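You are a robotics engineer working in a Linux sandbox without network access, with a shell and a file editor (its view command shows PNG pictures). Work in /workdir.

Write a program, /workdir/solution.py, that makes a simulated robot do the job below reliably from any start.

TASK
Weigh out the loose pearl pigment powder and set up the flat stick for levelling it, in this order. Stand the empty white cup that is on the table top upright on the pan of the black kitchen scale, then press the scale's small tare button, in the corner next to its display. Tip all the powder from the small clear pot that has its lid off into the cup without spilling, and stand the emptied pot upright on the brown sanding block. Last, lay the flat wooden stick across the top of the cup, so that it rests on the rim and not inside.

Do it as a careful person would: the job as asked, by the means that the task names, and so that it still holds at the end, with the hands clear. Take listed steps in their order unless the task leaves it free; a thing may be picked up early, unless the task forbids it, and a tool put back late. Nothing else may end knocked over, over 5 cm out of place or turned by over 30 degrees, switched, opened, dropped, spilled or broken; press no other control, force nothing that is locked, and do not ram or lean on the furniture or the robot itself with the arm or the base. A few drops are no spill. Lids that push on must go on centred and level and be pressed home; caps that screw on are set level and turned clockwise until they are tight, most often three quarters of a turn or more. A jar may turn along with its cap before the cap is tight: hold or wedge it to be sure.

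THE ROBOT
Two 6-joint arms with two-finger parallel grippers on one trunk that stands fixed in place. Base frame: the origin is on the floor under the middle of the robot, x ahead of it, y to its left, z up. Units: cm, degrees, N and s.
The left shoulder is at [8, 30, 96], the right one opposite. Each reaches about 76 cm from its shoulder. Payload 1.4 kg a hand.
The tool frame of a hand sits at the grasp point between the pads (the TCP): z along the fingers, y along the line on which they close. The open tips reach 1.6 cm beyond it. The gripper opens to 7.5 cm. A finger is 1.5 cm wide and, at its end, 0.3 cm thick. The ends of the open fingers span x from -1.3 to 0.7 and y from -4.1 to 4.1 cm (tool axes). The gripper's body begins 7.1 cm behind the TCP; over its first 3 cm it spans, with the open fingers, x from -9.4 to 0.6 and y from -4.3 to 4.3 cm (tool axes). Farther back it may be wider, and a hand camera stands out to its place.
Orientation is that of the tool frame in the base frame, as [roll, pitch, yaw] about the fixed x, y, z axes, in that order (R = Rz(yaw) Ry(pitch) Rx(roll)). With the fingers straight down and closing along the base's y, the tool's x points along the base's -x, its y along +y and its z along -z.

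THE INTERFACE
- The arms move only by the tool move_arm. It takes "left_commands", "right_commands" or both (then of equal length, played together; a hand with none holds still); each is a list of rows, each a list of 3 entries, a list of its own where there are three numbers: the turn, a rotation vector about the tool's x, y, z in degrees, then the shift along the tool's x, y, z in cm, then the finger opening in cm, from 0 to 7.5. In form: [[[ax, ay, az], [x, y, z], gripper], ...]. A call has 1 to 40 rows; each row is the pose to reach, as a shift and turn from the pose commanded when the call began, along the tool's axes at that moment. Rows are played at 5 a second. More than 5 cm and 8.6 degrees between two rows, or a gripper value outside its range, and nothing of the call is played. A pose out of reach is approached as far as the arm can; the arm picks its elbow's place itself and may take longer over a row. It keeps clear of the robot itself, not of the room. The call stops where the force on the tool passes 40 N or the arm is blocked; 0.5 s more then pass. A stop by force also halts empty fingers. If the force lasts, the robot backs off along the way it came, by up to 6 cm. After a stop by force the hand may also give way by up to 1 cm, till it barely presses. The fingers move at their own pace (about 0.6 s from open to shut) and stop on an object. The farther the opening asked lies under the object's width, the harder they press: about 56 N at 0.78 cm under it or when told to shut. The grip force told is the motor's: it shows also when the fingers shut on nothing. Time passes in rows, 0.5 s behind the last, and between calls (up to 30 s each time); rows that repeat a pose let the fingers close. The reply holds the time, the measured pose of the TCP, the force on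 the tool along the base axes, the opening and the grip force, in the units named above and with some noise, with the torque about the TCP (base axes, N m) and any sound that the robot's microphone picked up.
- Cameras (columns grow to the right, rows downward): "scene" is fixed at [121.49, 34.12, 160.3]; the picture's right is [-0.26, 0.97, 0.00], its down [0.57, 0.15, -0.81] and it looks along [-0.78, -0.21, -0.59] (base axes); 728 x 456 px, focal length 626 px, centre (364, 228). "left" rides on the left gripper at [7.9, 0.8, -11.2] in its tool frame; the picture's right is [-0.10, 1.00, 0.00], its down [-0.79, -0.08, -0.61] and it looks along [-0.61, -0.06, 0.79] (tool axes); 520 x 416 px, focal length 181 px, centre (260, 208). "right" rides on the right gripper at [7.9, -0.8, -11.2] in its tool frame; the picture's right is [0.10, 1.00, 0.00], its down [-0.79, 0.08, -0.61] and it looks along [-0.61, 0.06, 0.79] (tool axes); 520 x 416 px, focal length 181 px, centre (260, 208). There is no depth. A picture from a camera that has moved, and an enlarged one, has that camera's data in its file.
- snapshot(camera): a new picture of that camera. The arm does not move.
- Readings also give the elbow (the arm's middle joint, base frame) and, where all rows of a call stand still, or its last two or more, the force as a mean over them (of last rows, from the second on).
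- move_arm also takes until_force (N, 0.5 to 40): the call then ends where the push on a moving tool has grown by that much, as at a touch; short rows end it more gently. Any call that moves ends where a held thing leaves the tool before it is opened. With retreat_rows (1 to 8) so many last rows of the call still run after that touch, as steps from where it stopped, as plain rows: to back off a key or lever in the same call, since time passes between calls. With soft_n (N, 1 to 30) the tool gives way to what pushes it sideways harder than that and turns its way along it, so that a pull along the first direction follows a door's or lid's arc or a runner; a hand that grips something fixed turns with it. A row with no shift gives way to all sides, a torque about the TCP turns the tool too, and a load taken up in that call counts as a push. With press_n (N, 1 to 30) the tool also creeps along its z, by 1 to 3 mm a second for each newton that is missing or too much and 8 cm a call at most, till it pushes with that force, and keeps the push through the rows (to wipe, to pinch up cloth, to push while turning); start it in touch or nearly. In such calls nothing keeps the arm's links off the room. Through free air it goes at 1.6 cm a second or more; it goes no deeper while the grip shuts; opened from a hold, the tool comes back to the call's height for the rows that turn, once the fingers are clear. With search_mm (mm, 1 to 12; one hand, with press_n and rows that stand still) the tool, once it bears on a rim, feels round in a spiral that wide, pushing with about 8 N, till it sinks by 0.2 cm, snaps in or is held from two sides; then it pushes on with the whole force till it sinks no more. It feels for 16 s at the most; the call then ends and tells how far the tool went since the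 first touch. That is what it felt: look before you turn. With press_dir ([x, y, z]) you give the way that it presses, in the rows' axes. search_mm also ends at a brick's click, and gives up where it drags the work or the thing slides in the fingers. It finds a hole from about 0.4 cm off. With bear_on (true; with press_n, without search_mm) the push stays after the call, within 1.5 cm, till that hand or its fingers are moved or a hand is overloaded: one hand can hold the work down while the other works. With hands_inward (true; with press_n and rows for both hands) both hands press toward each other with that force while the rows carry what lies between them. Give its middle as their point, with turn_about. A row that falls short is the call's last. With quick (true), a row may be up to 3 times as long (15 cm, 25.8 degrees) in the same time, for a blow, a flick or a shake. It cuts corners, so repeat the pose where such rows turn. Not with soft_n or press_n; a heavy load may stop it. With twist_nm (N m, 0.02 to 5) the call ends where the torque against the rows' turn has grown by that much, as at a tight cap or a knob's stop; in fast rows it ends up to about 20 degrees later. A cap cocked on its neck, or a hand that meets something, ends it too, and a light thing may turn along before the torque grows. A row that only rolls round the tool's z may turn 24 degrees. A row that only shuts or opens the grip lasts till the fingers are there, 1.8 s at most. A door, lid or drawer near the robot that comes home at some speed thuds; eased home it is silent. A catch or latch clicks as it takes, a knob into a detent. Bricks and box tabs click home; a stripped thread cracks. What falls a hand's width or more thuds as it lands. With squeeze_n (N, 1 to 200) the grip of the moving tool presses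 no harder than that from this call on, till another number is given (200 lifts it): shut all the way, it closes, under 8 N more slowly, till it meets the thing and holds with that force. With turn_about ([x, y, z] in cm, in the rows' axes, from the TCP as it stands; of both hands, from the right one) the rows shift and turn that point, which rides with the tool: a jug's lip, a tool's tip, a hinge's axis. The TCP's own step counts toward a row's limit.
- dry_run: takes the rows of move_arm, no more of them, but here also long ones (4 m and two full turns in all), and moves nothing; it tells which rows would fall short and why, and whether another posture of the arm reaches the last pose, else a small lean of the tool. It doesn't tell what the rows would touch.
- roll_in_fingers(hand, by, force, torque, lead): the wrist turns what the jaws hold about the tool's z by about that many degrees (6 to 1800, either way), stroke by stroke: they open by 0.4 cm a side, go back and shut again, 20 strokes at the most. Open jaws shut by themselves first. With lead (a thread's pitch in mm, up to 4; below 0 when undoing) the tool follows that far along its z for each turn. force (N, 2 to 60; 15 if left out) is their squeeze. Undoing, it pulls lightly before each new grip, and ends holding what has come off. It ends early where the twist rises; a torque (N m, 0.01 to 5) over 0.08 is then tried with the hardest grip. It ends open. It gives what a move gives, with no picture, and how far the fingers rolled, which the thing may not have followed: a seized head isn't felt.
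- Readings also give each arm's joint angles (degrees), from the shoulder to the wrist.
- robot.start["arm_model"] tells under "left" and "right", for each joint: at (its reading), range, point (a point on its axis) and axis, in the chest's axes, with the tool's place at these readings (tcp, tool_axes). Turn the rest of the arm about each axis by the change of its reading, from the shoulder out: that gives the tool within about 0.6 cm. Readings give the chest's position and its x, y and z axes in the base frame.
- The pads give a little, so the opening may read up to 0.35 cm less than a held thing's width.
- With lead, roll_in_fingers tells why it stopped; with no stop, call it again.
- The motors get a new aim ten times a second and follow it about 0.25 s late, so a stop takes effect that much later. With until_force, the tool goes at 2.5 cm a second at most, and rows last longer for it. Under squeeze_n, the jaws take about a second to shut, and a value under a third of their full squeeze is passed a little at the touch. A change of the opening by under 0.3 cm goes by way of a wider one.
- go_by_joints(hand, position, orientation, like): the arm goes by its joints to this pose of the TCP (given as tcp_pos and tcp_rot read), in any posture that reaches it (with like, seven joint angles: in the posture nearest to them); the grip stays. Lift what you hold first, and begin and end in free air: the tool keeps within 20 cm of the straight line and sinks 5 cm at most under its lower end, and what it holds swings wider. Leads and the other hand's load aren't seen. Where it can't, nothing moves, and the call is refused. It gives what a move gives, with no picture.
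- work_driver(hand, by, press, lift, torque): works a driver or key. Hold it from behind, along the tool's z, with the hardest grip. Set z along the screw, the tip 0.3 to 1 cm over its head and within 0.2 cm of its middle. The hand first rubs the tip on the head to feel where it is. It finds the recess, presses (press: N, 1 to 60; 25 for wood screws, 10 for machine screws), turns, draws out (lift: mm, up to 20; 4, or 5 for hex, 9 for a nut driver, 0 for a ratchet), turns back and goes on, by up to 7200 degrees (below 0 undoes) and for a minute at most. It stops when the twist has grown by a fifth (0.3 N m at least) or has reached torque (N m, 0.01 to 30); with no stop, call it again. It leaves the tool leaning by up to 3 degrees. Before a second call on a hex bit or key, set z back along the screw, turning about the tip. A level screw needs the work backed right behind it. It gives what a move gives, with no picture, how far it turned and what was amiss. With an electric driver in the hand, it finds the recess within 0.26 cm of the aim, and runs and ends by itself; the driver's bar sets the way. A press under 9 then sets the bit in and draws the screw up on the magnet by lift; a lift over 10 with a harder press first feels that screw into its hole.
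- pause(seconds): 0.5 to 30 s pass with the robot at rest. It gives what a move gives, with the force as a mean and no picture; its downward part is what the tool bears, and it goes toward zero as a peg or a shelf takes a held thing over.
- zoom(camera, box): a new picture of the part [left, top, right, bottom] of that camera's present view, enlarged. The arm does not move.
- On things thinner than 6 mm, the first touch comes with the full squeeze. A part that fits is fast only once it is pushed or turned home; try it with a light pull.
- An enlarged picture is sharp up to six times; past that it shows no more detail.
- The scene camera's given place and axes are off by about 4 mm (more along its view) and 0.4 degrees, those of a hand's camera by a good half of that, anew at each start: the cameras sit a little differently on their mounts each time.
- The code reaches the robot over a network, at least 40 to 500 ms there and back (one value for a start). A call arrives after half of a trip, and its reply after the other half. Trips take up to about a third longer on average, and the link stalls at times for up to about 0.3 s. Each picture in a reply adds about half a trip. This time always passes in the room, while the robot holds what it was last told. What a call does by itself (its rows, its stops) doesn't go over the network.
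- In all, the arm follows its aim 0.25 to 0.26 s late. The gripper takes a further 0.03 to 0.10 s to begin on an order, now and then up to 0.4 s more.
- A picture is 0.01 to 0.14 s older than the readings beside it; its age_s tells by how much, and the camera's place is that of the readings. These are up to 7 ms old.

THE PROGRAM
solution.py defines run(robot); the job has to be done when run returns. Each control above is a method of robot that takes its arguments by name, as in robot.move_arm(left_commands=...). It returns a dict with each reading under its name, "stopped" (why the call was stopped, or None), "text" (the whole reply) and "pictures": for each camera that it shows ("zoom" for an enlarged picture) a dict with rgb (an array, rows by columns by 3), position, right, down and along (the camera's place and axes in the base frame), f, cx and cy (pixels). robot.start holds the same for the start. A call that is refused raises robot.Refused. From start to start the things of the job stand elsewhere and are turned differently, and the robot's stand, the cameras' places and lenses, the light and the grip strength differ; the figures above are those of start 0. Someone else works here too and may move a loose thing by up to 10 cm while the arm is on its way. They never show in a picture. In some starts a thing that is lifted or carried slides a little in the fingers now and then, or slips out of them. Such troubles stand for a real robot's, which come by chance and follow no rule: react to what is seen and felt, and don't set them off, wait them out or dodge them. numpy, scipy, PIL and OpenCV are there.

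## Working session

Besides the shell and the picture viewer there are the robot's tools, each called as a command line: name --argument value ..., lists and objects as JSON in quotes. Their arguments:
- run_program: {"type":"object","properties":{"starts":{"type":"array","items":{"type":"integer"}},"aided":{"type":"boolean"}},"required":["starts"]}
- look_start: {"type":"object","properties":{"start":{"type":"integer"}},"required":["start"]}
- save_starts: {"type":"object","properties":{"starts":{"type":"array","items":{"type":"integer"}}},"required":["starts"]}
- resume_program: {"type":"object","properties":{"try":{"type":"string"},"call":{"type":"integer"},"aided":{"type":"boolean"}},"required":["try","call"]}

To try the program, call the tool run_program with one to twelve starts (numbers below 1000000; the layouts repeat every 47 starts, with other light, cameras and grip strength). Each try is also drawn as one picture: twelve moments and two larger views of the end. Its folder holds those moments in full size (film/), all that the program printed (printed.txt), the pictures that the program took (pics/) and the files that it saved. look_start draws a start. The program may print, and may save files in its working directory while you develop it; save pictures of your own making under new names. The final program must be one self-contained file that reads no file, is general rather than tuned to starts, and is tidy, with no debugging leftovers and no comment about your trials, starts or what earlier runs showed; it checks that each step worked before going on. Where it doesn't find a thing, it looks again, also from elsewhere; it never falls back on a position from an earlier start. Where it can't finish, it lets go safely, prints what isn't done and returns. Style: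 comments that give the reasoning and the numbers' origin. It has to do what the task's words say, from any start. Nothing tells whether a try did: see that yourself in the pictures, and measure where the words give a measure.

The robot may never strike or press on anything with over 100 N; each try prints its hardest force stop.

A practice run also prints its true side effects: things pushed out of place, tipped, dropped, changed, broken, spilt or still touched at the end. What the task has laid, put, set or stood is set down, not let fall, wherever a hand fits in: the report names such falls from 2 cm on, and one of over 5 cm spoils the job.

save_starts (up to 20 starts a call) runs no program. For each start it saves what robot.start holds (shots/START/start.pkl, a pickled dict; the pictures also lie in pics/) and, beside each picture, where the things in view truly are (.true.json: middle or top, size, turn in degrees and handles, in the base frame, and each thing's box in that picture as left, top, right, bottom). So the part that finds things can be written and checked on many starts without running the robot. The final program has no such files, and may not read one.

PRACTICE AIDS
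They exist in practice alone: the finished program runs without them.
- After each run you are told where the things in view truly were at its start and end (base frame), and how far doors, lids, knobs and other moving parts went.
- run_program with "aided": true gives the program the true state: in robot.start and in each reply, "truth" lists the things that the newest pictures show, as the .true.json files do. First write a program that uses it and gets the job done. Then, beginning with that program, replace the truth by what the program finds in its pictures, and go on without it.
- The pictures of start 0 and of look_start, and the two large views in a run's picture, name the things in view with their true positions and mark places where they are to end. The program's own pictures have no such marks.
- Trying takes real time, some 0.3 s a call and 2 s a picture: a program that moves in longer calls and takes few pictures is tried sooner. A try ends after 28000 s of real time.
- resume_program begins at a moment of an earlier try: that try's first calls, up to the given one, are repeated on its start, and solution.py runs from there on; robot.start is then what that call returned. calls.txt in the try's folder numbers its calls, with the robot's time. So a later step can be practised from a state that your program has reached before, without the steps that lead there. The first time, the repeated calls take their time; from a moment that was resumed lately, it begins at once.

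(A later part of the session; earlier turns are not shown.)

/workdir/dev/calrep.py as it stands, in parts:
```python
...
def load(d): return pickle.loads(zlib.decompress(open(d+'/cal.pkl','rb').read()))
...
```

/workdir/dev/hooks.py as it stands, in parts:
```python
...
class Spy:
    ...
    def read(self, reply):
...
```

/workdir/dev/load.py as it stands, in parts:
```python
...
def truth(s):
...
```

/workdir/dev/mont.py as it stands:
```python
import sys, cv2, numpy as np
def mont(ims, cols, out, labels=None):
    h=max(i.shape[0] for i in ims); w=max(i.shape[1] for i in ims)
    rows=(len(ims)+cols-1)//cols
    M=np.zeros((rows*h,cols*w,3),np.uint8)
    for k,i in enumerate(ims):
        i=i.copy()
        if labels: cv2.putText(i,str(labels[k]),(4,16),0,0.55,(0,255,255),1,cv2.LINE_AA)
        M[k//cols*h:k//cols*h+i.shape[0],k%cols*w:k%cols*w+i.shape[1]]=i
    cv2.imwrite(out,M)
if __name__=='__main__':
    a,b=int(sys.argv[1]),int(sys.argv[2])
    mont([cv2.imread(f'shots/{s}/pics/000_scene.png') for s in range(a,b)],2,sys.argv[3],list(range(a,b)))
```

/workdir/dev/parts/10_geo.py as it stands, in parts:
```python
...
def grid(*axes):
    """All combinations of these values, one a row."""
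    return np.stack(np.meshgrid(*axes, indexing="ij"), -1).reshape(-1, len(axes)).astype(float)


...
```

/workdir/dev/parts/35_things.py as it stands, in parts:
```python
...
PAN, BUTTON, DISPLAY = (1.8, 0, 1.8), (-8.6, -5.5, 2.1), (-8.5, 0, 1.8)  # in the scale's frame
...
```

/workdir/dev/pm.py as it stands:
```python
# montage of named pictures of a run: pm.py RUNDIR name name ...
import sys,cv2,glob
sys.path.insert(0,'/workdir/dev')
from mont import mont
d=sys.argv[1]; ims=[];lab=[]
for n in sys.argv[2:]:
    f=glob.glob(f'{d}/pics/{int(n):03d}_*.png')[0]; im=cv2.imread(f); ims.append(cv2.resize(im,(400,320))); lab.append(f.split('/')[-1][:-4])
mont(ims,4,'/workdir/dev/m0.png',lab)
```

```bash
cd /workdir && cat dev/parts/90_job*
```

```text
# ----------------------------------------------------------------------------------------------------- the job

USES = {"cup": ["cup"], "pot": ["pot", "pot on its side", "pot by its rim"], "stick": ["stick"]}
PARK = np.array([75.0, -25, 95, 70, 90, 0])  # folded and swung outward: off the bench and out of the scene's way
# Hand poses as (swing, distance, height over the bench, least pitch, yaw, roll), twice as high as the tins. Those
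# for the calibration differ in every joint, so that the joints' errors can be told apart, and two are as flat as
# the hand is at work. Those for a search look behind the things from three sides.
CALIBRATING = [(0, 36, 23, 10, 0, 0), (-12, 44, 23, 10, -30, -70), (-10, 60, 23, 10, 0, -85), (-10, 64, 26, 75, 0, -90),
               (-8, 38, 23, 10, -35, 20), (10, 38, 23, 10, 35, -20), (12, 44, 23, 10, 30, 70), (0, 60, 23, 10, 0, 85),
               (0, 58, 26, 75, 0, 90)]
SEARCHING = [(0, 36, 23, 10, 0, 0), (0, 58, 23, 10, 0, 0), (25, 48, 23, 10, 0, 0)]


def regripped(way, hold):
    """The same way back from another hold on the thing."""
    return shifted(hold, (way - way[0])[:, :3, 3])


def slid(old, new, times=1):
    """Whether a hold has changed by so many times more than a thing settles, or seems to, as the fingers shut."""
    change = np.linalg.inv(old[0]) @ new[0]
    return np.linalg.norm(change[:3, 3]) > 1.2 * times or np.linalg.norm(turn_of(change)) > 15 * times


def cup_on_pan(cup, scale, within=3.0):
    """Its foot, 2.9 cm in radius, is wholly on the pan and clear of the display up to 5 cm off the middle."""
    return np.linalg.norm(cup.foot - scale.at(PAN)) < within


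def upside_down_over(pot, cup):
    return pot.frame[2, 2] < np.cos(np.radians(125)) and np.linalg.norm((pot.top - cup.top)[:2]) < 2.5


def rests_on(thing, stand):
    """Upright, with its middle well inside the stand's edges. The block is hardly wider than the pot."""
    room = (stand.size[0] - 3, stand.size[1] - 1.9, 0.5)
    return not thing.lies and (abs((thing.foot - stand.top) @ stand.frame[:3, :3]) < room).all()


def stick_on_rim(stick, cup):
    """Level at the rim's height and so near the middle that both ends stand well out over the rim."""
    return (abs((cup.top - stick.foot) @ stick.frame[:3, :3]) < (2.5, 1.5, 0.5)).all()


class Job:
    def __init__(self, robot):
        self.arms = [Arm(robot, side) for side in ("left", "right")]
        self.eyes = Eyes(robot, self.arms)
        self.things, self.others = self.eyes.things, self.eyes.others
        # What is held, by which arm and how: `way` as last seen, `first_way` as gripped; `home` is where it stood.
        self.name = self.arm = self.grip = self.way = self.first_way = self.home = None
        self.faint = set()  # things that are known to be in place although they show poorly from close by
        self.zero = None  # the look of the display with nothing on the pan
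        self.tipped = self.emptied = False

    # Moving the empty hands. One arm works at a time and the other is parked, so they cannot meet.

    def parked(self, arm):
        return PARK * [arm.out * arm.axes[0, 2], 1, 1, 1, 1, 1]

    def move(self, arm, goal):
        arm.rise = 0.0
        if not play({arm: route(arm, goal, self.others())}):
            raise Trouble("the %s arm was stopped on its way" % arm.side)

    def park(self, arms):
        for arm in arms:
            if abs(arm.q - self.parked(arm)).max() > 10:
                self.move(arm, arm.true_pose(self.parked(arm)))

    def travel(self, arm, goal):
        self.park([other for other in self.arms if other is not arm])
        self.move(arm, goal)

    def wake(self):
        """Before anything is known: lift the hands well over the bench's edge, fold the arms, swing them out."""
        play({arm: arm.readings_for(line(arm.now, shifted(arm.now, max(0.0, BENCH + 11 - arm.now[2, 3]) * UP), 2.5))
              for arm in self.arms})
        folded = {arm: np.r_[arm.q[0], PARK[1:]] for arm in self.arms}
        play({arm: thinned(arm, np.r_[np.linspace(arm.q, q, 30), np.linspace(q, self.parked(arm), 30)])
              for arm, q in folded.items()})

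    # Looking.

    def overhead(self, arm, places, middle=None):
        """Hand pictures from these places round a bearing, with the hand pointing down as far as it may and can."""
        if middle is None:
            middle = 0.8 * bearing(self.things["scale"].foot - arm.base) if "scale" in self.things else -20 * arm.out
        views = []
        for swing, distance, height, least, yaw, roll in places:
            goals = [arm.polar(middle + swing, distance, BENCH + height, pitch, yaw, roll)
                     for pitch in range(least, 90, 5)]
            for goal in [goal for goal in goals if arm.ease(goal) > 1.2][:1]:
                self.travel(arm, goal)
                views.append(self.eyes.hand_view(arm))
        return views

    def calibrate(self, arm):
        """Take hand pictures until five match the bench: 30 figures for the arm's 24 errors. Returns them all."""
        views, cal = [], self.eyes.cal
        for aside in (0, 15, -15):
            views += self.overhead(arm, [(swing + aside * arm.out, *rest) for swing, *rest in CALIBRATING])
            if cal.count(arm) <= 5:
                cal.glean(views)
            if cal.count(arm) >= 5:
                return views
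        raise Trouble("the %s hand's pictures cannot be matched to the bench" % arm.side)

    def prepare(self):
        """Find the things, calibrate both arms, and check the things with the corrected cameras."""
        self.wake()
        whole = self.eyes.whole()
        self.eyes.chart(whole)
        names = "tin 1", "tin 2", "cup", "scale", "stick", "block", "lid", "pot"  # what hides or carries comes first
        for name in names:
            self.eyes.seek(name, [whole])
        self.eyes.chart(whole)  # once more, now without the things
        views = [view for arm in self.arms for view in self.calibrate(arm)]
        self.park(self.arms)
        for view in views + [whole]:
            view.frame = view.correct(view.given)
        for name, thing in list(self.things.items()):
            self.eyes.seek(name, [whole], thing.foot, 3)
            if not self.eyes.confirmed(name, views):
                del self.things[name]
        for name in names:
            if name not in self.things and name != "lid" and not self.eyes.seek(name, views[::3] + [whole]):
                if name.startswith("tin"):
                    self.hunt(name)
                else:
                    self.find(name)
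        self.zero = self.eyes.display()

    def hunt(self, name):
        """Search the whole bench with the scene camera, then with both hands' cameras as well; True if found."""
        views = [self.eyes.whole()]
        if self.eyes.seek(name, views, least=SURE, fallen=self.emptied):  # one view is too little to call a spill
            return True
        for arm in self.arms:
            views += self.overhead(arm, [(arm.out * swing, *rest) for swing, *rest in SEARCHING])
        self.park(self.arms)
        # A chance fit does not hold in all views. At last do without the scene, whose colours may be burnt out.
        return any(self.eyes.seek(name, some, least=SURE / 3, fallen=True) for some in (views, views[1:]))

    def hunt_below(self, name, point):
        """Search the 20 cm round where a thing fell. It may lie behind a tin, so the hand then looks from above."""
        point = np.r_[point[:2], BENCH]
        self.park(self.arms)
        if self.eyes.seek(name, [self.eyes.close_up(point, 22)], point, 20, least=SURE, fallen=True):
            return True
        # 20 cm up, the fingertips clear even the pot on its tin, and the camera can still make out the pot's ring.
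        reach = (point - self.arm.base)[:2]
        places = [(aside, np.linalg.norm(reach) + beyond, 20, 25, 0, 0) for beyond, aside in grid([-6, 4], [-11, 11])]
        views = self.overhead(self.arm, places, bearing(reach))
        self.park(self.arms)
        return bool(views) and self.eyes.seek(name, views, point, 20, least=SURE / 2, fallen=True)

    def find(self, name):
        """With the arms out of the way, look where the thing was, and then everywhere."""
        self.park(self.arms)
        if name in self.things and self.eyes.look(name, self.eyes.views(self.things[name].top)):
            return
        if not self.hunt(name):
            raise Trouble("the %s is nowhere to be seen" % name)

    def see(self, name, arm=None):
        if not self.eyes.look(name, self.eyes.views(self.things[name].top, arm, learn=False)):
            self.find(name)
        return self.things[name]

    def still_there(self, name, views):
        """True: a thing is so near its old place that the plan holds; False: it is elsewhere; None: missing."""
        old = self.things[name]
        if self.eyes.look(name, views) is False and name not in self.faint:
            return None
        return bool(self.things[name].shift_from(old) < 1.5)

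    def find_missing(self, name):
        """If a thing that did not show from close by has not moved, only the close view was poor."""
        old = self.things[name]
        self.find(name)
        if self.things[name].shift_from(old) < 1:
            self.faint.add(name)

    # Taking, carrying and setting down.

    def take(self, name, uses, then):
        """Pick a thing up. It is looked at from the stand-off, and again with the fingers round it."""
        for _ in range(7):
            arm, self.things[name], grip, way = plan_take(self.arms, self.things[name], uses, self.others(name), then)
            if abs(arm.gap - grip.opening) > 0.3:
                arm.fingers(grip.opening, 2)
            self.travel(arm, self.things[name].frame @ way[-1])
            there = self.still_there(name, self.eyes.views(self.things[name].top, arm))
            if there:
                arm.go(*(self.things[name].frame @ way[:0:-1]))
                arm.go(self.things[name].frame @ way[0], step=0.5, within=0.2)
                there = self.still_there(name, self.eyes.views(self.things[name].top, arm, learn=False))
                if there and arm.settle(self.things[name].frame @ way[0], 0.35) and self.lift(arm, name, grip, way):
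                    self.faint.discard(name)
                    return
                self.withdraw(arm, grip, way)
                self.see(name, arm)
            elif there is None:
                self.find_missing(name)
        raise Trouble("the %s could not be picked up" % name)

    def lift(self, arm, name, grip, way):
        """Shut the fingers and lift by 2.5 cm; True if the thing came along. One that slides is not carried on."""
        thing = self.things[name]
        arm.fingers(0, 5, grip.squeeze, 3)
        note("gap", arm.gap)
        if not grip.holds(arm.gap):
            return False
        self.arm, self.name, self.grip = arm, name, grip
        stands = [t.top for t in self.others(name) if t.kind == "tin" and t.distance(thing.foot) < 0.5]
        self.home = stands[0] if stands else np.r_[thing.foot[:2], level_under(thing, self.others(name))]
        self.way = self.first_way = regripped(way, np.linalg.inv(thing.frame) @ arm.now)
        self.carry(line(arm.now, drawn_in(arm, shifted(arm.now, 2.5 * UP)), 0.6))
        views = self.eyes.views(thing.top, arm, learn=False)
        in_hand = self.feel(views)
        too_thin = grip.holds(0)  # for the finger gap to tell that it was left behind
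        if too_thin and likeness(thing.kind, thing.frame[None], views)[0][0] > max(ENOUGH[thing.kind], in_hand):
            note("left behind")
            self.name, self.things[name] = None, thing
            arm.go(thing.frame @ way[0], step=0.6)
            return False
        if slid(self.first_way, self.way, 2 if name == "cup" else 1):  # a pinch draws the cup's rim in and tilts it
            raise Hindered()
        return True

    def feel(self, views):
        """Update the pose of the held thing and the hold on it; returns how well it shows."""
        expected = Thing(self.name, self.arm.now @ np.linalg.inv(self.way[0]), -1)
        thing = self.eyes.in_hand(self.name, expected.frame, self.arm.now, views) or expected
        self.things[self.name] = thing
        self.way = regripped(self.way, np.linalg.inv(thing.frame) @ self.arm.now)
        return thing.score

    def carry(self, poses):
        done = self.arm.follow(poses)
        self.things[self.name] = Thing(self.name, self.arm.now @ np.linalg.inv(self.way[0]))
        if "left the tool" in self.arm.reply["text"] or not self.grip.holds(self.arm.gap):
            raise Lost()
        if not done:
            raise Hindered()

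    def arrived(self, target):
        """Look at the goal of a carry and at the held thing; True if the goal is where it was thought to be."""
        views = self.eyes.views((self.things[target].top + self.things[self.name].top) / 2, self.arm, radius=18)
        there = target == self.name or self.still_there(target, views)
        if there is None:
            raise Hindered(target)
        self.feel(views)
        if target == "cup" and not there and not cup_on_pan(self.things["cup"], self.things["scale"]):
            raise Hindered()  # it has to go back on the pan first
        return there

    def withdraw(self, arm, grip, way):
        """Open gently and go back the way the hand came to a thing."""
        if arm.grip != grip.opening:
            arm.fingers(grip.opening, 2, steps=4)
        arm.go(*(arm.now @ np.linalg.inv(way[0]) @ way[1:]), step=0.8)

    def plan_release(self, spot):
        """(Carry, tool poses from the release back, the thing as it will stand).

        If it has swivelled so that the hand cannot set it down level, it is set down at the slant that the hand
        had when it took it, if need be from a little higher, but always from under 2 cm.
        """
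        unswivelled = regripped(self.first_way, pose(self.first_way[0, :3, :3], self.way[0, :3, 3]))
        for way, rise in ((self.way, 0), (unswivelled, 0), (unswivelled, 0.7), (unswivelled, 1.4)):
            thing = Thing(self.name, self.arm.now @ np.linalg.inv(way[0]))
            _, carry, release = plan_put(self.arm, thing, self.grip, way, spot + rise * UP, self.others(self.name))
            if carry is not None:
                note("release", way is unswivelled, rise)
                return carry, release, Thing(self.name, shifted(release[0] @ np.linalg.inv(way[0]), -rise * UP))
        raise Hindered()

    def lowered(self, level, target):
        """Break a long way down with a second look, at a height that clears the block even if it has been moved."""
        by = self.things[self.name].foot[2] - level - (SIZES["block"][2] + 0.5)
        if by < 4:
            return True
        self.carry(line(self.arm.now, shifted(self.arm.now, -by * UP)))
        return self.arrived(target)

    def put(self, spot, target):
        """Stand the held thing on `spot()`, a place that moves with the thing named `target`."""
        arm, name = self.arm, self.name
        for _ in range(4):
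            self.carry(self.plan_release(spot())[0])
            if self.arrived(target) and self.lowered(spot()[2], target):
                break
        else:
            raise Hindered()
        carry, release, thing = self.plan_release(spot())
        # Aim 2 mm high: to let a thing down by that much is gentler than to press it on its stand.
        goal, above = (shifted(release[0], height * UP) for height in (0.2, 1.4))
        if np.linalg.norm(turn_of(np.linalg.inv(goal) @ arm.now)) > 15:
            self.carry(carry)
        self.carry(line(arm.now, above))
        arm.settle(above, 0.4)
        arm.go(goal, step=0.35, within=0.3)
        self.name, self.things[name] = None, thing
        self.withdraw(arm, self.grip, release)

    def put_back(self):
        """Stand the held thing about where it stood; on the bench rather nearer, where it is easier to take again."""
        inward = -heading(bearing(self.home - self.arm.base))
        for nearer in (4, 2, 0) if self.home[2] < BENCH + 1 else (0, 1.5):
            try:
                return self.put(lambda: self.home + nearer * inward, self.name)
            except Hindered:
                pass
        raise Trouble("the %s cannot be put back" % self.name)

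    def recover(self):
        """After a thing has slipped out: open, draw back and find it again, nearby or else anywhere."""
        name, self.name = self.name, None
        note("LOST", name, self.arm.reply["stopped"], self.arm.gap)
        self.withdraw(self.arm, self.grip, self.way)
        if not (self.hunt_below(name, self.things.pop(name).foot) or self.hunt(name)):
            raise Trouble("the %s slipped out of the fingers and was not found in a pose to be picked up from" % name)
        if self.things[name].lies and not self.emptied:
            raise Trouble("the pot slipped out of the fingers and fell over with the powder in it")

    def attempt(self, step, complaint):
        """Repeat a step that takes a thing and stands it down, until it reports that it has worked."""
        for _ in range(5):
            try:
                try:
                    if step():
                        return
                except Hindered as missing:
                    note("HINDERED", missing.args)
                    self.put_back()
                    for name in missing.args:
                        self.find_missing(name)
            except Lost:
                self.recover()
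        raise Trouble(complaint)

    def bring(self, name, target, point, done):
        """Move a thing to a point of another one, until a look at it shows `done(thing, target)`."""
        def spot():
            return self.things[target].at(point)

        def then(arm, thing, grip, way):
            return plan_put(arm, thing, grip, way, spot(), self.others(name))[0]

        def step():
            if target == "cup":
                self.restore_cup()
            try:
                self.take(name, USES[name], then)
            except NoPlan:
                if not self.things[name].lies:
                    raise
                if target == "block":  # a fallen pot may need a level hand to right it
                    self.onto_tin(name)
                else:
                    self.draw_nearer()
                return False
            self.put(spot, target)
            return done(self.see(name, self.arm), self.things[target])

        self.attempt(step, "the %s does not stay on the %s" % (name, target))

    def onto_tin(self, name):
        """Set the pot or the stick on a free tin, away from the cup. Up there a level hand has room for its camera."""
        other = self.things["stick" if name == "pot" else "pot"]
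        tins = [(tin.distance(self.things["cup"].top), key) for key, tin in self.things.items()
                if tin.kind == "tin" and tin.distance(other.foot) > 2]
        if not tins:
            raise Trouble("there is nothing high to set the %s on" % name)
        self.bring(name, max(tins)[1], SIZES["tin"][2] * UP, rests_on)

    def draw_nearer(self):
        """Lay the fallen pot down again, in the open and near an arm: a hand can right it only within 40 to 48 cm."""
        others = self.others("pot")

        def spot(arm):
            """7 cm from the bench's near edge, with 12 cm of room for the open hand if possible."""
            places = grid([self.eyes.cal.map.front + 7], arm.base[1] + np.arange(-21, 22, 3), [BENCH])
            room = np.min([thing.distance(places) for thing in others], 0).clip(max=12)
            return places[np.argmax(room - np.linalg.norm(places - arm.base, axis=1))]

        self.take("pot", ["pot left lying"], lambda arm, *hold: plan_put(arm, *hold, spot(arm), others)[0])
        self.put(lambda: spot(self.arm), "pot")
        self.see("pot", self.arm)

    # The steps.

    def place_cup(self):
        self.bring("cup", "scale", PAN, lambda cup, scale: cup_on_pan(cup, scale, 2.0))

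    def restore_cup(self):
        """Stand the cup on the pan again if it or the scale has been moved; True if that was needed."""
        cup = self.things["cup"]
        if cup_on_pan(cup, self.things["scale"]) or cup_on_pan(cup, self.see("scale")):
            return False
        if cup.distance(self.things["stick"].foot) < 1:
            self.onto_tin("stick")
        self.place_cup()
        return True

    def tare(self):
        """Press again if the display is not as it was with the pan empty: a jolt can be tared along with the cup."""
        for _ in range(3):
            self.press()
            self.park(self.arms)
            if self.eyes.reads_like(self.zero):
                return
        print("The tare button has clicked, but the display could not be seen to read zero.")

    def press(self):
        """Press until the button clicks. It travels 2 mm; the rest of the depth makes the soft arm bear on it."""
        for depth in (0.6, 0.8, 1.0, 1.2, 1.2):
            self.restore_cup()
            button = self.things["scale"].at(BUTTON)
            arm, way = plan_press(self.arms, button, self.others("scale"))
            if arm.grip:
                arm.fingers(0, 4, 10)
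            self.travel(arm, way[-1])
            views = self.eyes.views(self.things["scale"].top, arm)
            there = {name: self.still_there(name, views) for name in ("scale", "cup")}
            for name in there:
                if there[name] is None:
                    self.find_missing(name)
            if not all(there.values()):
                continue
            way = shifted(way, self.things["scale"].at(BUTTON) - button)
            arm.go(way[1], step=0.8, within=0.2)
            arm.go(shifted(way[0], -depth * UP), step=0.3)
            heard = arm.reply["text"]
            note("pressed", (arm.now - way[0])[:3, 3], "click" in heard)
            arm.go(way[-1])
            if "click" in heard + arm.reply["text"]:
                return
        raise Trouble("the tare button gave no click")

    def plan_tipping(self, arm, pot, grip, way):
        """(Cost, carry to the cup, poses of the pour)."""
        cost, poses = plan_pour(arm, way[0], self.things["cup"], self.others("pot"))
        if poses is None:
            return cost, None, None
        beside_cup = shifted(poses[0] @ np.linalg.inv(way[0]), -1.8 * UP)  # a carry ends 1.8 cm or more over its goal
        more, carry = plan_carry(arm, pot, grip, way[0], beside_cup, self.others("pot"))
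        return cost + more, carry, poses

    def ready_to_tip(self):
        """(Carry, poses of the pour) for the pot as it is held now. A changed hold is renewed, not poured with."""
        _, carry, poses = self.plan_tipping(self.arm, self.things["pot"], self.grip, self.way)
        if carry is None or slid(self.first_way, self.way):
            raise Hindered()
        return carry, poses

    def tip(self):
        """Take the pot, turn it upside down over the cup and stand it back; True if it is empty."""
        if self.restore_cup() and not self.tipped:
            self.tare()
        if self.things["pot"].foot[2] < BENCH + 8:
            self.onto_tin("pot")
        self.take("pot", ["pour"], lambda *plan: self.plan_tipping(*plan)[0])
        for _ in range(4):
            self.carry(self.ready_to_tip()[0])
            if self.arrived("cup"):
                break
        else:
            raise Hindered()
        poses = self.ready_to_tip()[1]
        self.tipped = True
        # From 70 degrees on at a third of the pace, so that the powder trickles; then rock out what clings.
        slowly = [blend(a, b, 3) for a, b in zip(poses[7:], poses[8:])]
        self.carry(np.concatenate([line(self.arm.now, poses[0]), poses[1:8]] + slowly))
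        self.carry(poses[[-2, -3, -2, -1, -1] * 2])
        self.emptied, before = upside_down_over(self.things["pot"], self.things["cup"]), self.way
        note("tipped", len(poses) * 10 - 10, (self.arm.now - poses[-1])[:3, 3], self.emptied)
        self.carry(poses[::-1])
        # The pot was where the readings put it only if it still sits in the fingers as it did.
        self.arrived("pot")
        self.emptied = self.emptied and not slid(before, self.way)
        self.put_back()
        self.see("pot", self.arm)
        return self.emptied

    def pour(self):
        self.attempt(lambda: self.emptied or self.tip(), "the pot could not be emptied")

    def place_pot(self):
        self.bring("pot", "block", SIZES["block"][2] * UP, rests_on)

    def place_stick(self):
        self.bring("stick", "cup", SIZES["cup"][2] * UP, stick_on_rim)

    def finish(self):
        """With the hands clear, look once more at what was set down, and put right what has not held.

        The scale and the block are mostly covered by now, and cannot have moved without what they carry.
        """
        names = "scale", "cup", "block", "pot", "stick"
        for _ in range(3):
            self.park(self.arms)
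            if not all(self.still_there(name, self.eyes.views(self.things[name].top)) for name in USES):
                for name in names:
                    self.see(name)
            scale, cup, block, pot, stick = (self.things[name] for name in names)
            if not rests_on(pot, block):
                self.place_pot()
            elif not (stick_on_rim(stick, cup) and cup_on_pan(cup, scale, 4.0)):
                self.place_stick()
            else:
                return
        raise Trouble("the things do not stay as they were set")

    def give_up(self):
        """Set down whatever is held, where it came from or else right below, and clear the hands."""
        try:
            if self.name:
                self.put_back()
        except Trouble:
            thing = self.things[self.name]
            height = apply(thing.frame, thing.solid())[:, 2].min() - level_under(thing, self.others(self.name))
            self.arm.go(shifted(self.arm.now, (0.2 - height) * UP), step=0.5)
            self.withdraw(self.arm, self.grip, self.way)
        except Lost:
            self.withdraw(self.arm, self.grip, self.way)
        self.park(self.arms)


def run(robot):
    job = Job(robot)
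    steps = [("finding the things", job.prepare),
             ("standing the cup on the scale", job.place_cup),
             ("pressing tare", job.tare),
             ("tipping the powder into the cup", job.pour),
             ("standing the pot on the block", job.place_pot),
             ("laying the stick across the cup", job.place_stick),
             ("the last check", job.finish)]
    for k, (_, step) in enumerate(steps):
        try:
            step()
        except (Trouble, robot.Refused) as reason:
            print("Stopped: %s. Not done: %s." % (reason, ", ".join(what for what, _ in steps[k:])))
            note(traceback.format_exc())
            try:
                job.give_up()
            except (Trouble, robot.Refused) as reason:
                print("The hands could not be cleared: %s." % reason)
            return
    print("Done: the powder is in the tared cup, the pot is on the block and the stick lies across the rim.")
```

```bash
cd /workdir && python3 dev/pm.py runs/067_start209 82 85 93 98 99 104 108 113 117 125 129 137 143 155 172 231
```

```text
(no output)
```

View /workdir/dev/m0.png

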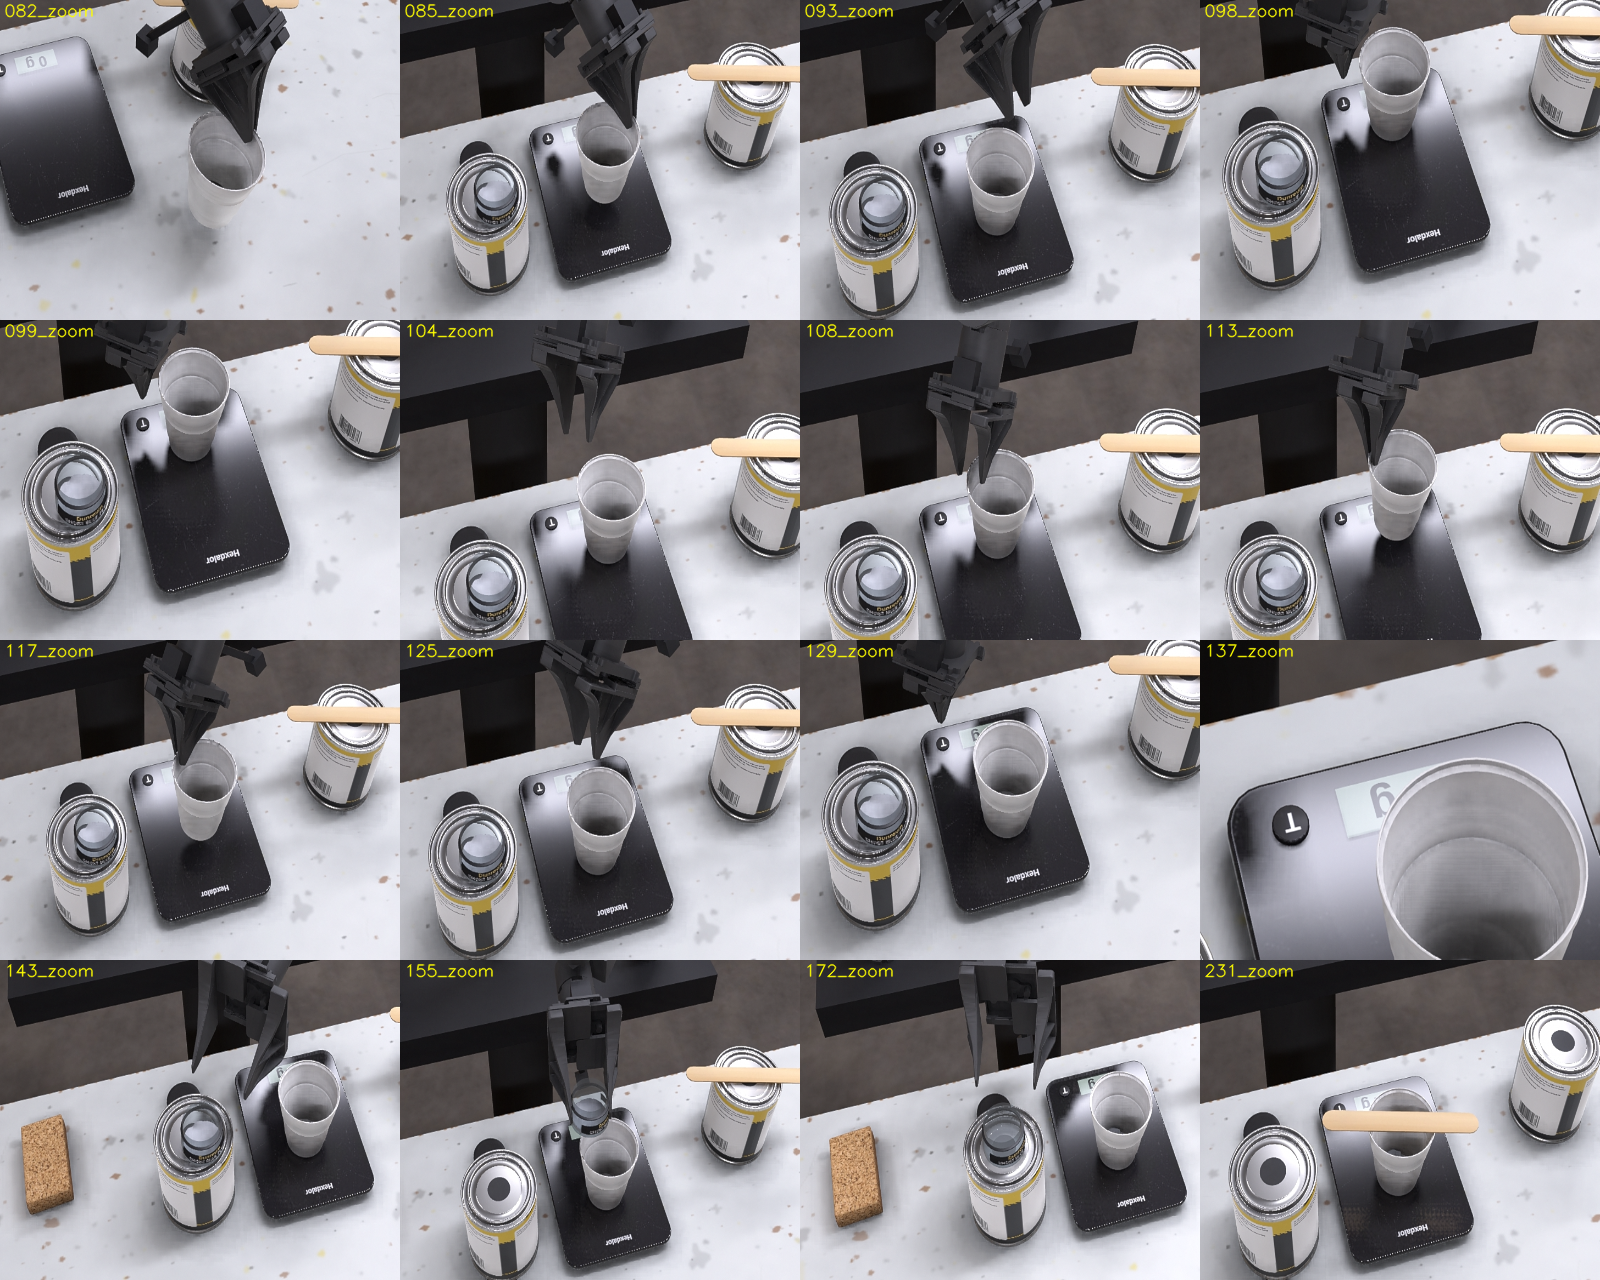

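```bash
cd /workdir && cat > dev/disp2.py <<'EOF'
# the display as the hand cameras saw it in the last pictures of a run
exec(open('/workdir/dev/load.py').read())
ims=[];lab=[]
for d in sys.argv[1:]:
    s=int(d.split('start')[1]); T=truth(s%47); X=T['scale'][0]+DISPLAY
    fs=sorted((f for f in glob.glob(d+'/pics/*.png') if '/000_' not in f and ('left' in f or 'right' in f)),key=lambda f:int(f.split('/')[-1].split('_')[0]))
    got=[]
    for f in fs:
        j=json.load(open(f[:-4]+'.json'))
        A=np.array([j[k] for k in('right','down','along')]); P=(X+grid([-6,6],[-8,8],[0])-j['position'])@A.T
        if (P[:,2]<3).any(): continue
        px=P[:,:2]/P[:,2:]*j['f']+(j['cx'],j['cy']); im=cv2.imread(f); c=px.mean(0)
        if (c>10).all() and (c<np.array(im.shape[1::-1])-10).all():
            H=cv2.getPerspectiveTransform(np.float32(px),np.float32([[200,150],[0,150],[200,0],[0,0]]))
            got.append((cv2.warpPerspective(im,H,(200,150),flags=cv2.INTER_CUBIC),'%d:%s'%(s,f.split('/')[-1][:3])))
    got=got[-14:]
    while len(got)<14: got.append((np.zeros((150,200,3),np.uint8),''))
    for a,b in got: ims.append(a); lab.append(b)
mont(ims,7,'/workdir/dev/m1.png',lab)
EOF
python3 dev/disp2.py runs/066_start202 runs/066_start203 runs/067_start209 runs/067_start211; for d in runs/066_* runs/067_*; do echo $d $(wc -l < $d/calls.txt); done; ls runs/067_start212/pics/*.png | sed 's/.*\///' | tr '\n' ' '
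```

```text
runs/066_start195 168
runs/066_start199 163
runs/066_start200 167
runs/066_start201 168
runs/066_start202 166
runs/066_start203 177
runs/066_start204 168
runs/066_start205 168
runs/067_start206 176
runs/067_start207 170
runs/067_start208 175
runs/067_start209 195
runs/067_start210 169
runs/067_start211 178
runs/067_start212 186
runs/067_start213 167
000_left.png 000_right.png 000_scene.png 004_scene.png 005_zoom.png 006_zoom.png 007_zoom.png 008_zoom.png 011_left.png 013_left.png 016_left.png 018_left.png 021_left.png 024_left.png 027_left.png 030_left.png 032_left.png 039_right.png 041_right.png 045_right.png 047_right.png 050_right.png 053_right.png 056_right.png 058_right.png 061_right.png 064_zoom.png 070_right.png 071_zoom.png 075_right.png 076_zoom.png 079_right.png 080_zoom.png 083_right.png 084_zoom.png 091_right.png 092_zoom.png 096_right.png 097_zoom.png 098_zoom.png 102_right.png 103_zoom.png 106_right.png 107_zoom.png 111_right.png 112_zoom.png 114_right.png 115_zoom.png 121_right.png 122_zoom.png 126_right.png 127_zoom.png 136_right.png 137_zoom.png 141_right.png 142_zoom.png 145_right.png 146_zoom.png 148_right.png 149_zoom.png 155_right.png 156_zoom.png 159_right.png 160_zoom.png 165_right.png 166_zoom.png 169_right.png 170_zoom.png 173_right.png 174_zoom.png 177_right.png 178_zoom.png 180_right.png 182_zoom.png 184_right.png 185_zoom.png 190_right.png 191_zoom.png 197_left.png 198_zoom.png 202_left.png 203_zoom.png 206_left.png 207_zoom.png 209_left.png 210_zoom.png 216_left.png 217_zoom.png 220_zoom.png 221_zoom.png 222_zoom.png 
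```

View /workdir/dev/m1.png

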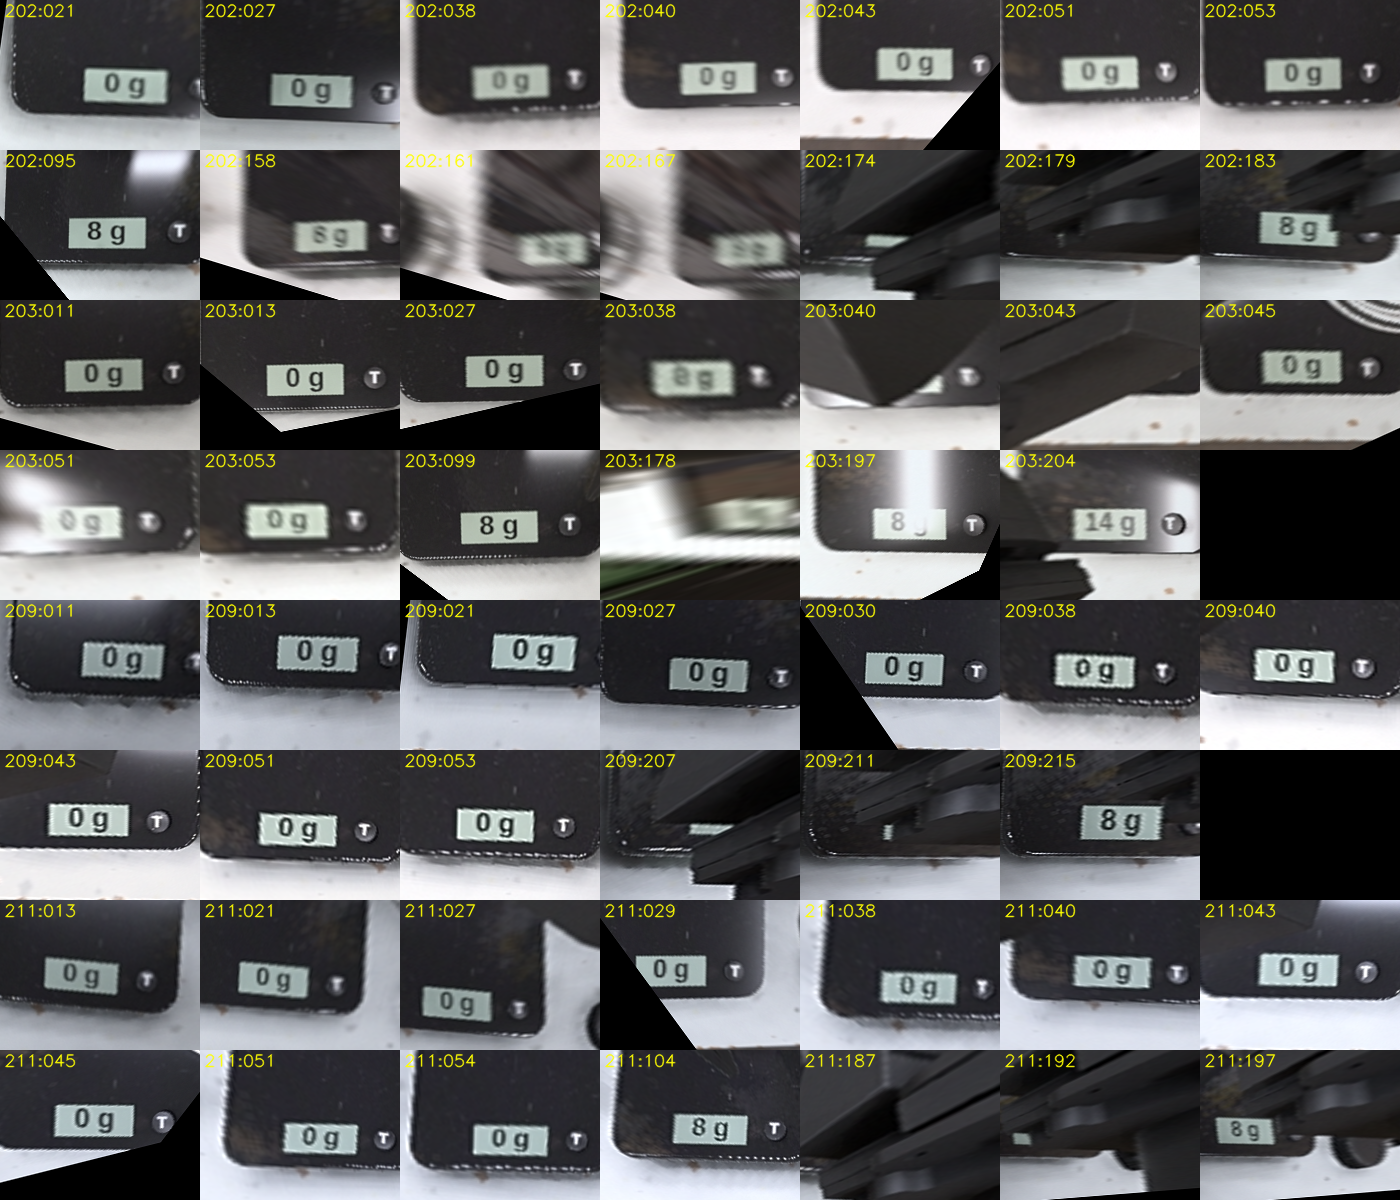

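```bash
cd /workdir && python3 dev/pm.py runs/067_start212 80 84 92 97 98 103 112 115 122 127 137 146 149 160 185 222; cat > dev/seq.py <<'EOF'
import sys,glob
for d in sys.argv[1:]:
    fs=sorted(glob.glob(d+'/pics/*.png'),key=lambda f:int(f.split('/')[-1].split('_')[0]))
    print(d,' '.join(f.split('/')[-1][:5] for f in fs if int(f.split('/')[-1][:3])>55))
EOF
python3 dev/seq.py runs/066_start203 runs/067_start206 runs/067_start208 runs/067_start211 runs/067_start213
```

```text
runs/066_start203 056_r 059_r 063_z 069_l 070_z 078_l 079_z 084_l 085_z 087_l 088_z 094_l 095_z 099_l 100_z 109_z 114_l 115_z 119_l 120_z 124_l 125_z 127_l 128_z 135_l 136_z 138_l 139_z 144_l 145_z 152_r 153_z 156_r 157_z 160_r 161_z 163_r 164_z 167_r 168_z 178_r 179_z 186_l 187_z 190_l 191_z 194_l 195_z 197_l 198_z 204_l 205_z 208_z 209_z 210_z
runs/067_start206 056_r 059_r 063_z 069_l 070_z 076_l 077_z 081_l 082_z 084_l 085_z 091_l 092_z 096_l 097_z 106_z 111_l 112_z 117_l 118_z 122_l 123_z 125_l 126_z 133_l 134_z 136_l 137_z 142_l 143_z 148_r 149_z 157_r 158_z 162_r 163_z 166_r 167_z 169_r 170_z 175_r 176_z 183_l 184_z 189_l 190_z 193_l 194_z 197_l 198_z 203_l 204_z 208_z 209_z 210_z
runs/067_start208 056_r 059_r 063_z 069_l 070_z 078_l 079_z 085_l 086_z 089_l 090_z 096_l 097_z 104_r 105_z 113_z 118_r 119_z 123_r 124_z 128_r 129_z 131_r 132_z 138_r 139_z 142_r 143_z 148_r 149_z 152_r 153_z 158_r 159_z 162_r 163_z 166_r 167_z 169_r 170_z 175_r 176_z 181_l 182_z 186_l 187_z 191_l 192_z 194_l 195_z 201_l 202_z 206_z 207_z 208_z
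runs/067_start211 056_r 059_r 063_z 069_l 070_z 077_l 078_z 084_l 085_z 088_l 089_z 094_l 095_z 104_r 105_z 114_z 119_l 120_z 124_l 125_z 128_l 129_z 132_l 133_z 140_l 141_z 143_l 144_z 150_l 151_z 158_r 159_z 163_r 164_z 167_r 168_z 170_r 171_z 173_r 174_z 181_r 182_z 187_l 188_z 192_l 193_z 197_l 198_z 200_l 201_z 206_l 207_z 211_z 212_z 213_z
runs/067_start213 056_r 059_r 063_z 068_l 069_z 072_l 073_z 077_l 078_z 081_l 082_z 088_l 089_z 096_r 097_z 109_r 110_z 113_r 114_z 118_r 119_z 121_r 122_z 131_r 132_z 135_r 136_z 141_r 142_z 145_r 146_z 150_r 151_z 154_r 155_z 158_r 159_z 161_r 162_z 167_r 168_z 173_l 174_z 178_l 179_z 183_l 184_z 186_l 187_z 193_l 194_z 198_z 199_z 200_z
```

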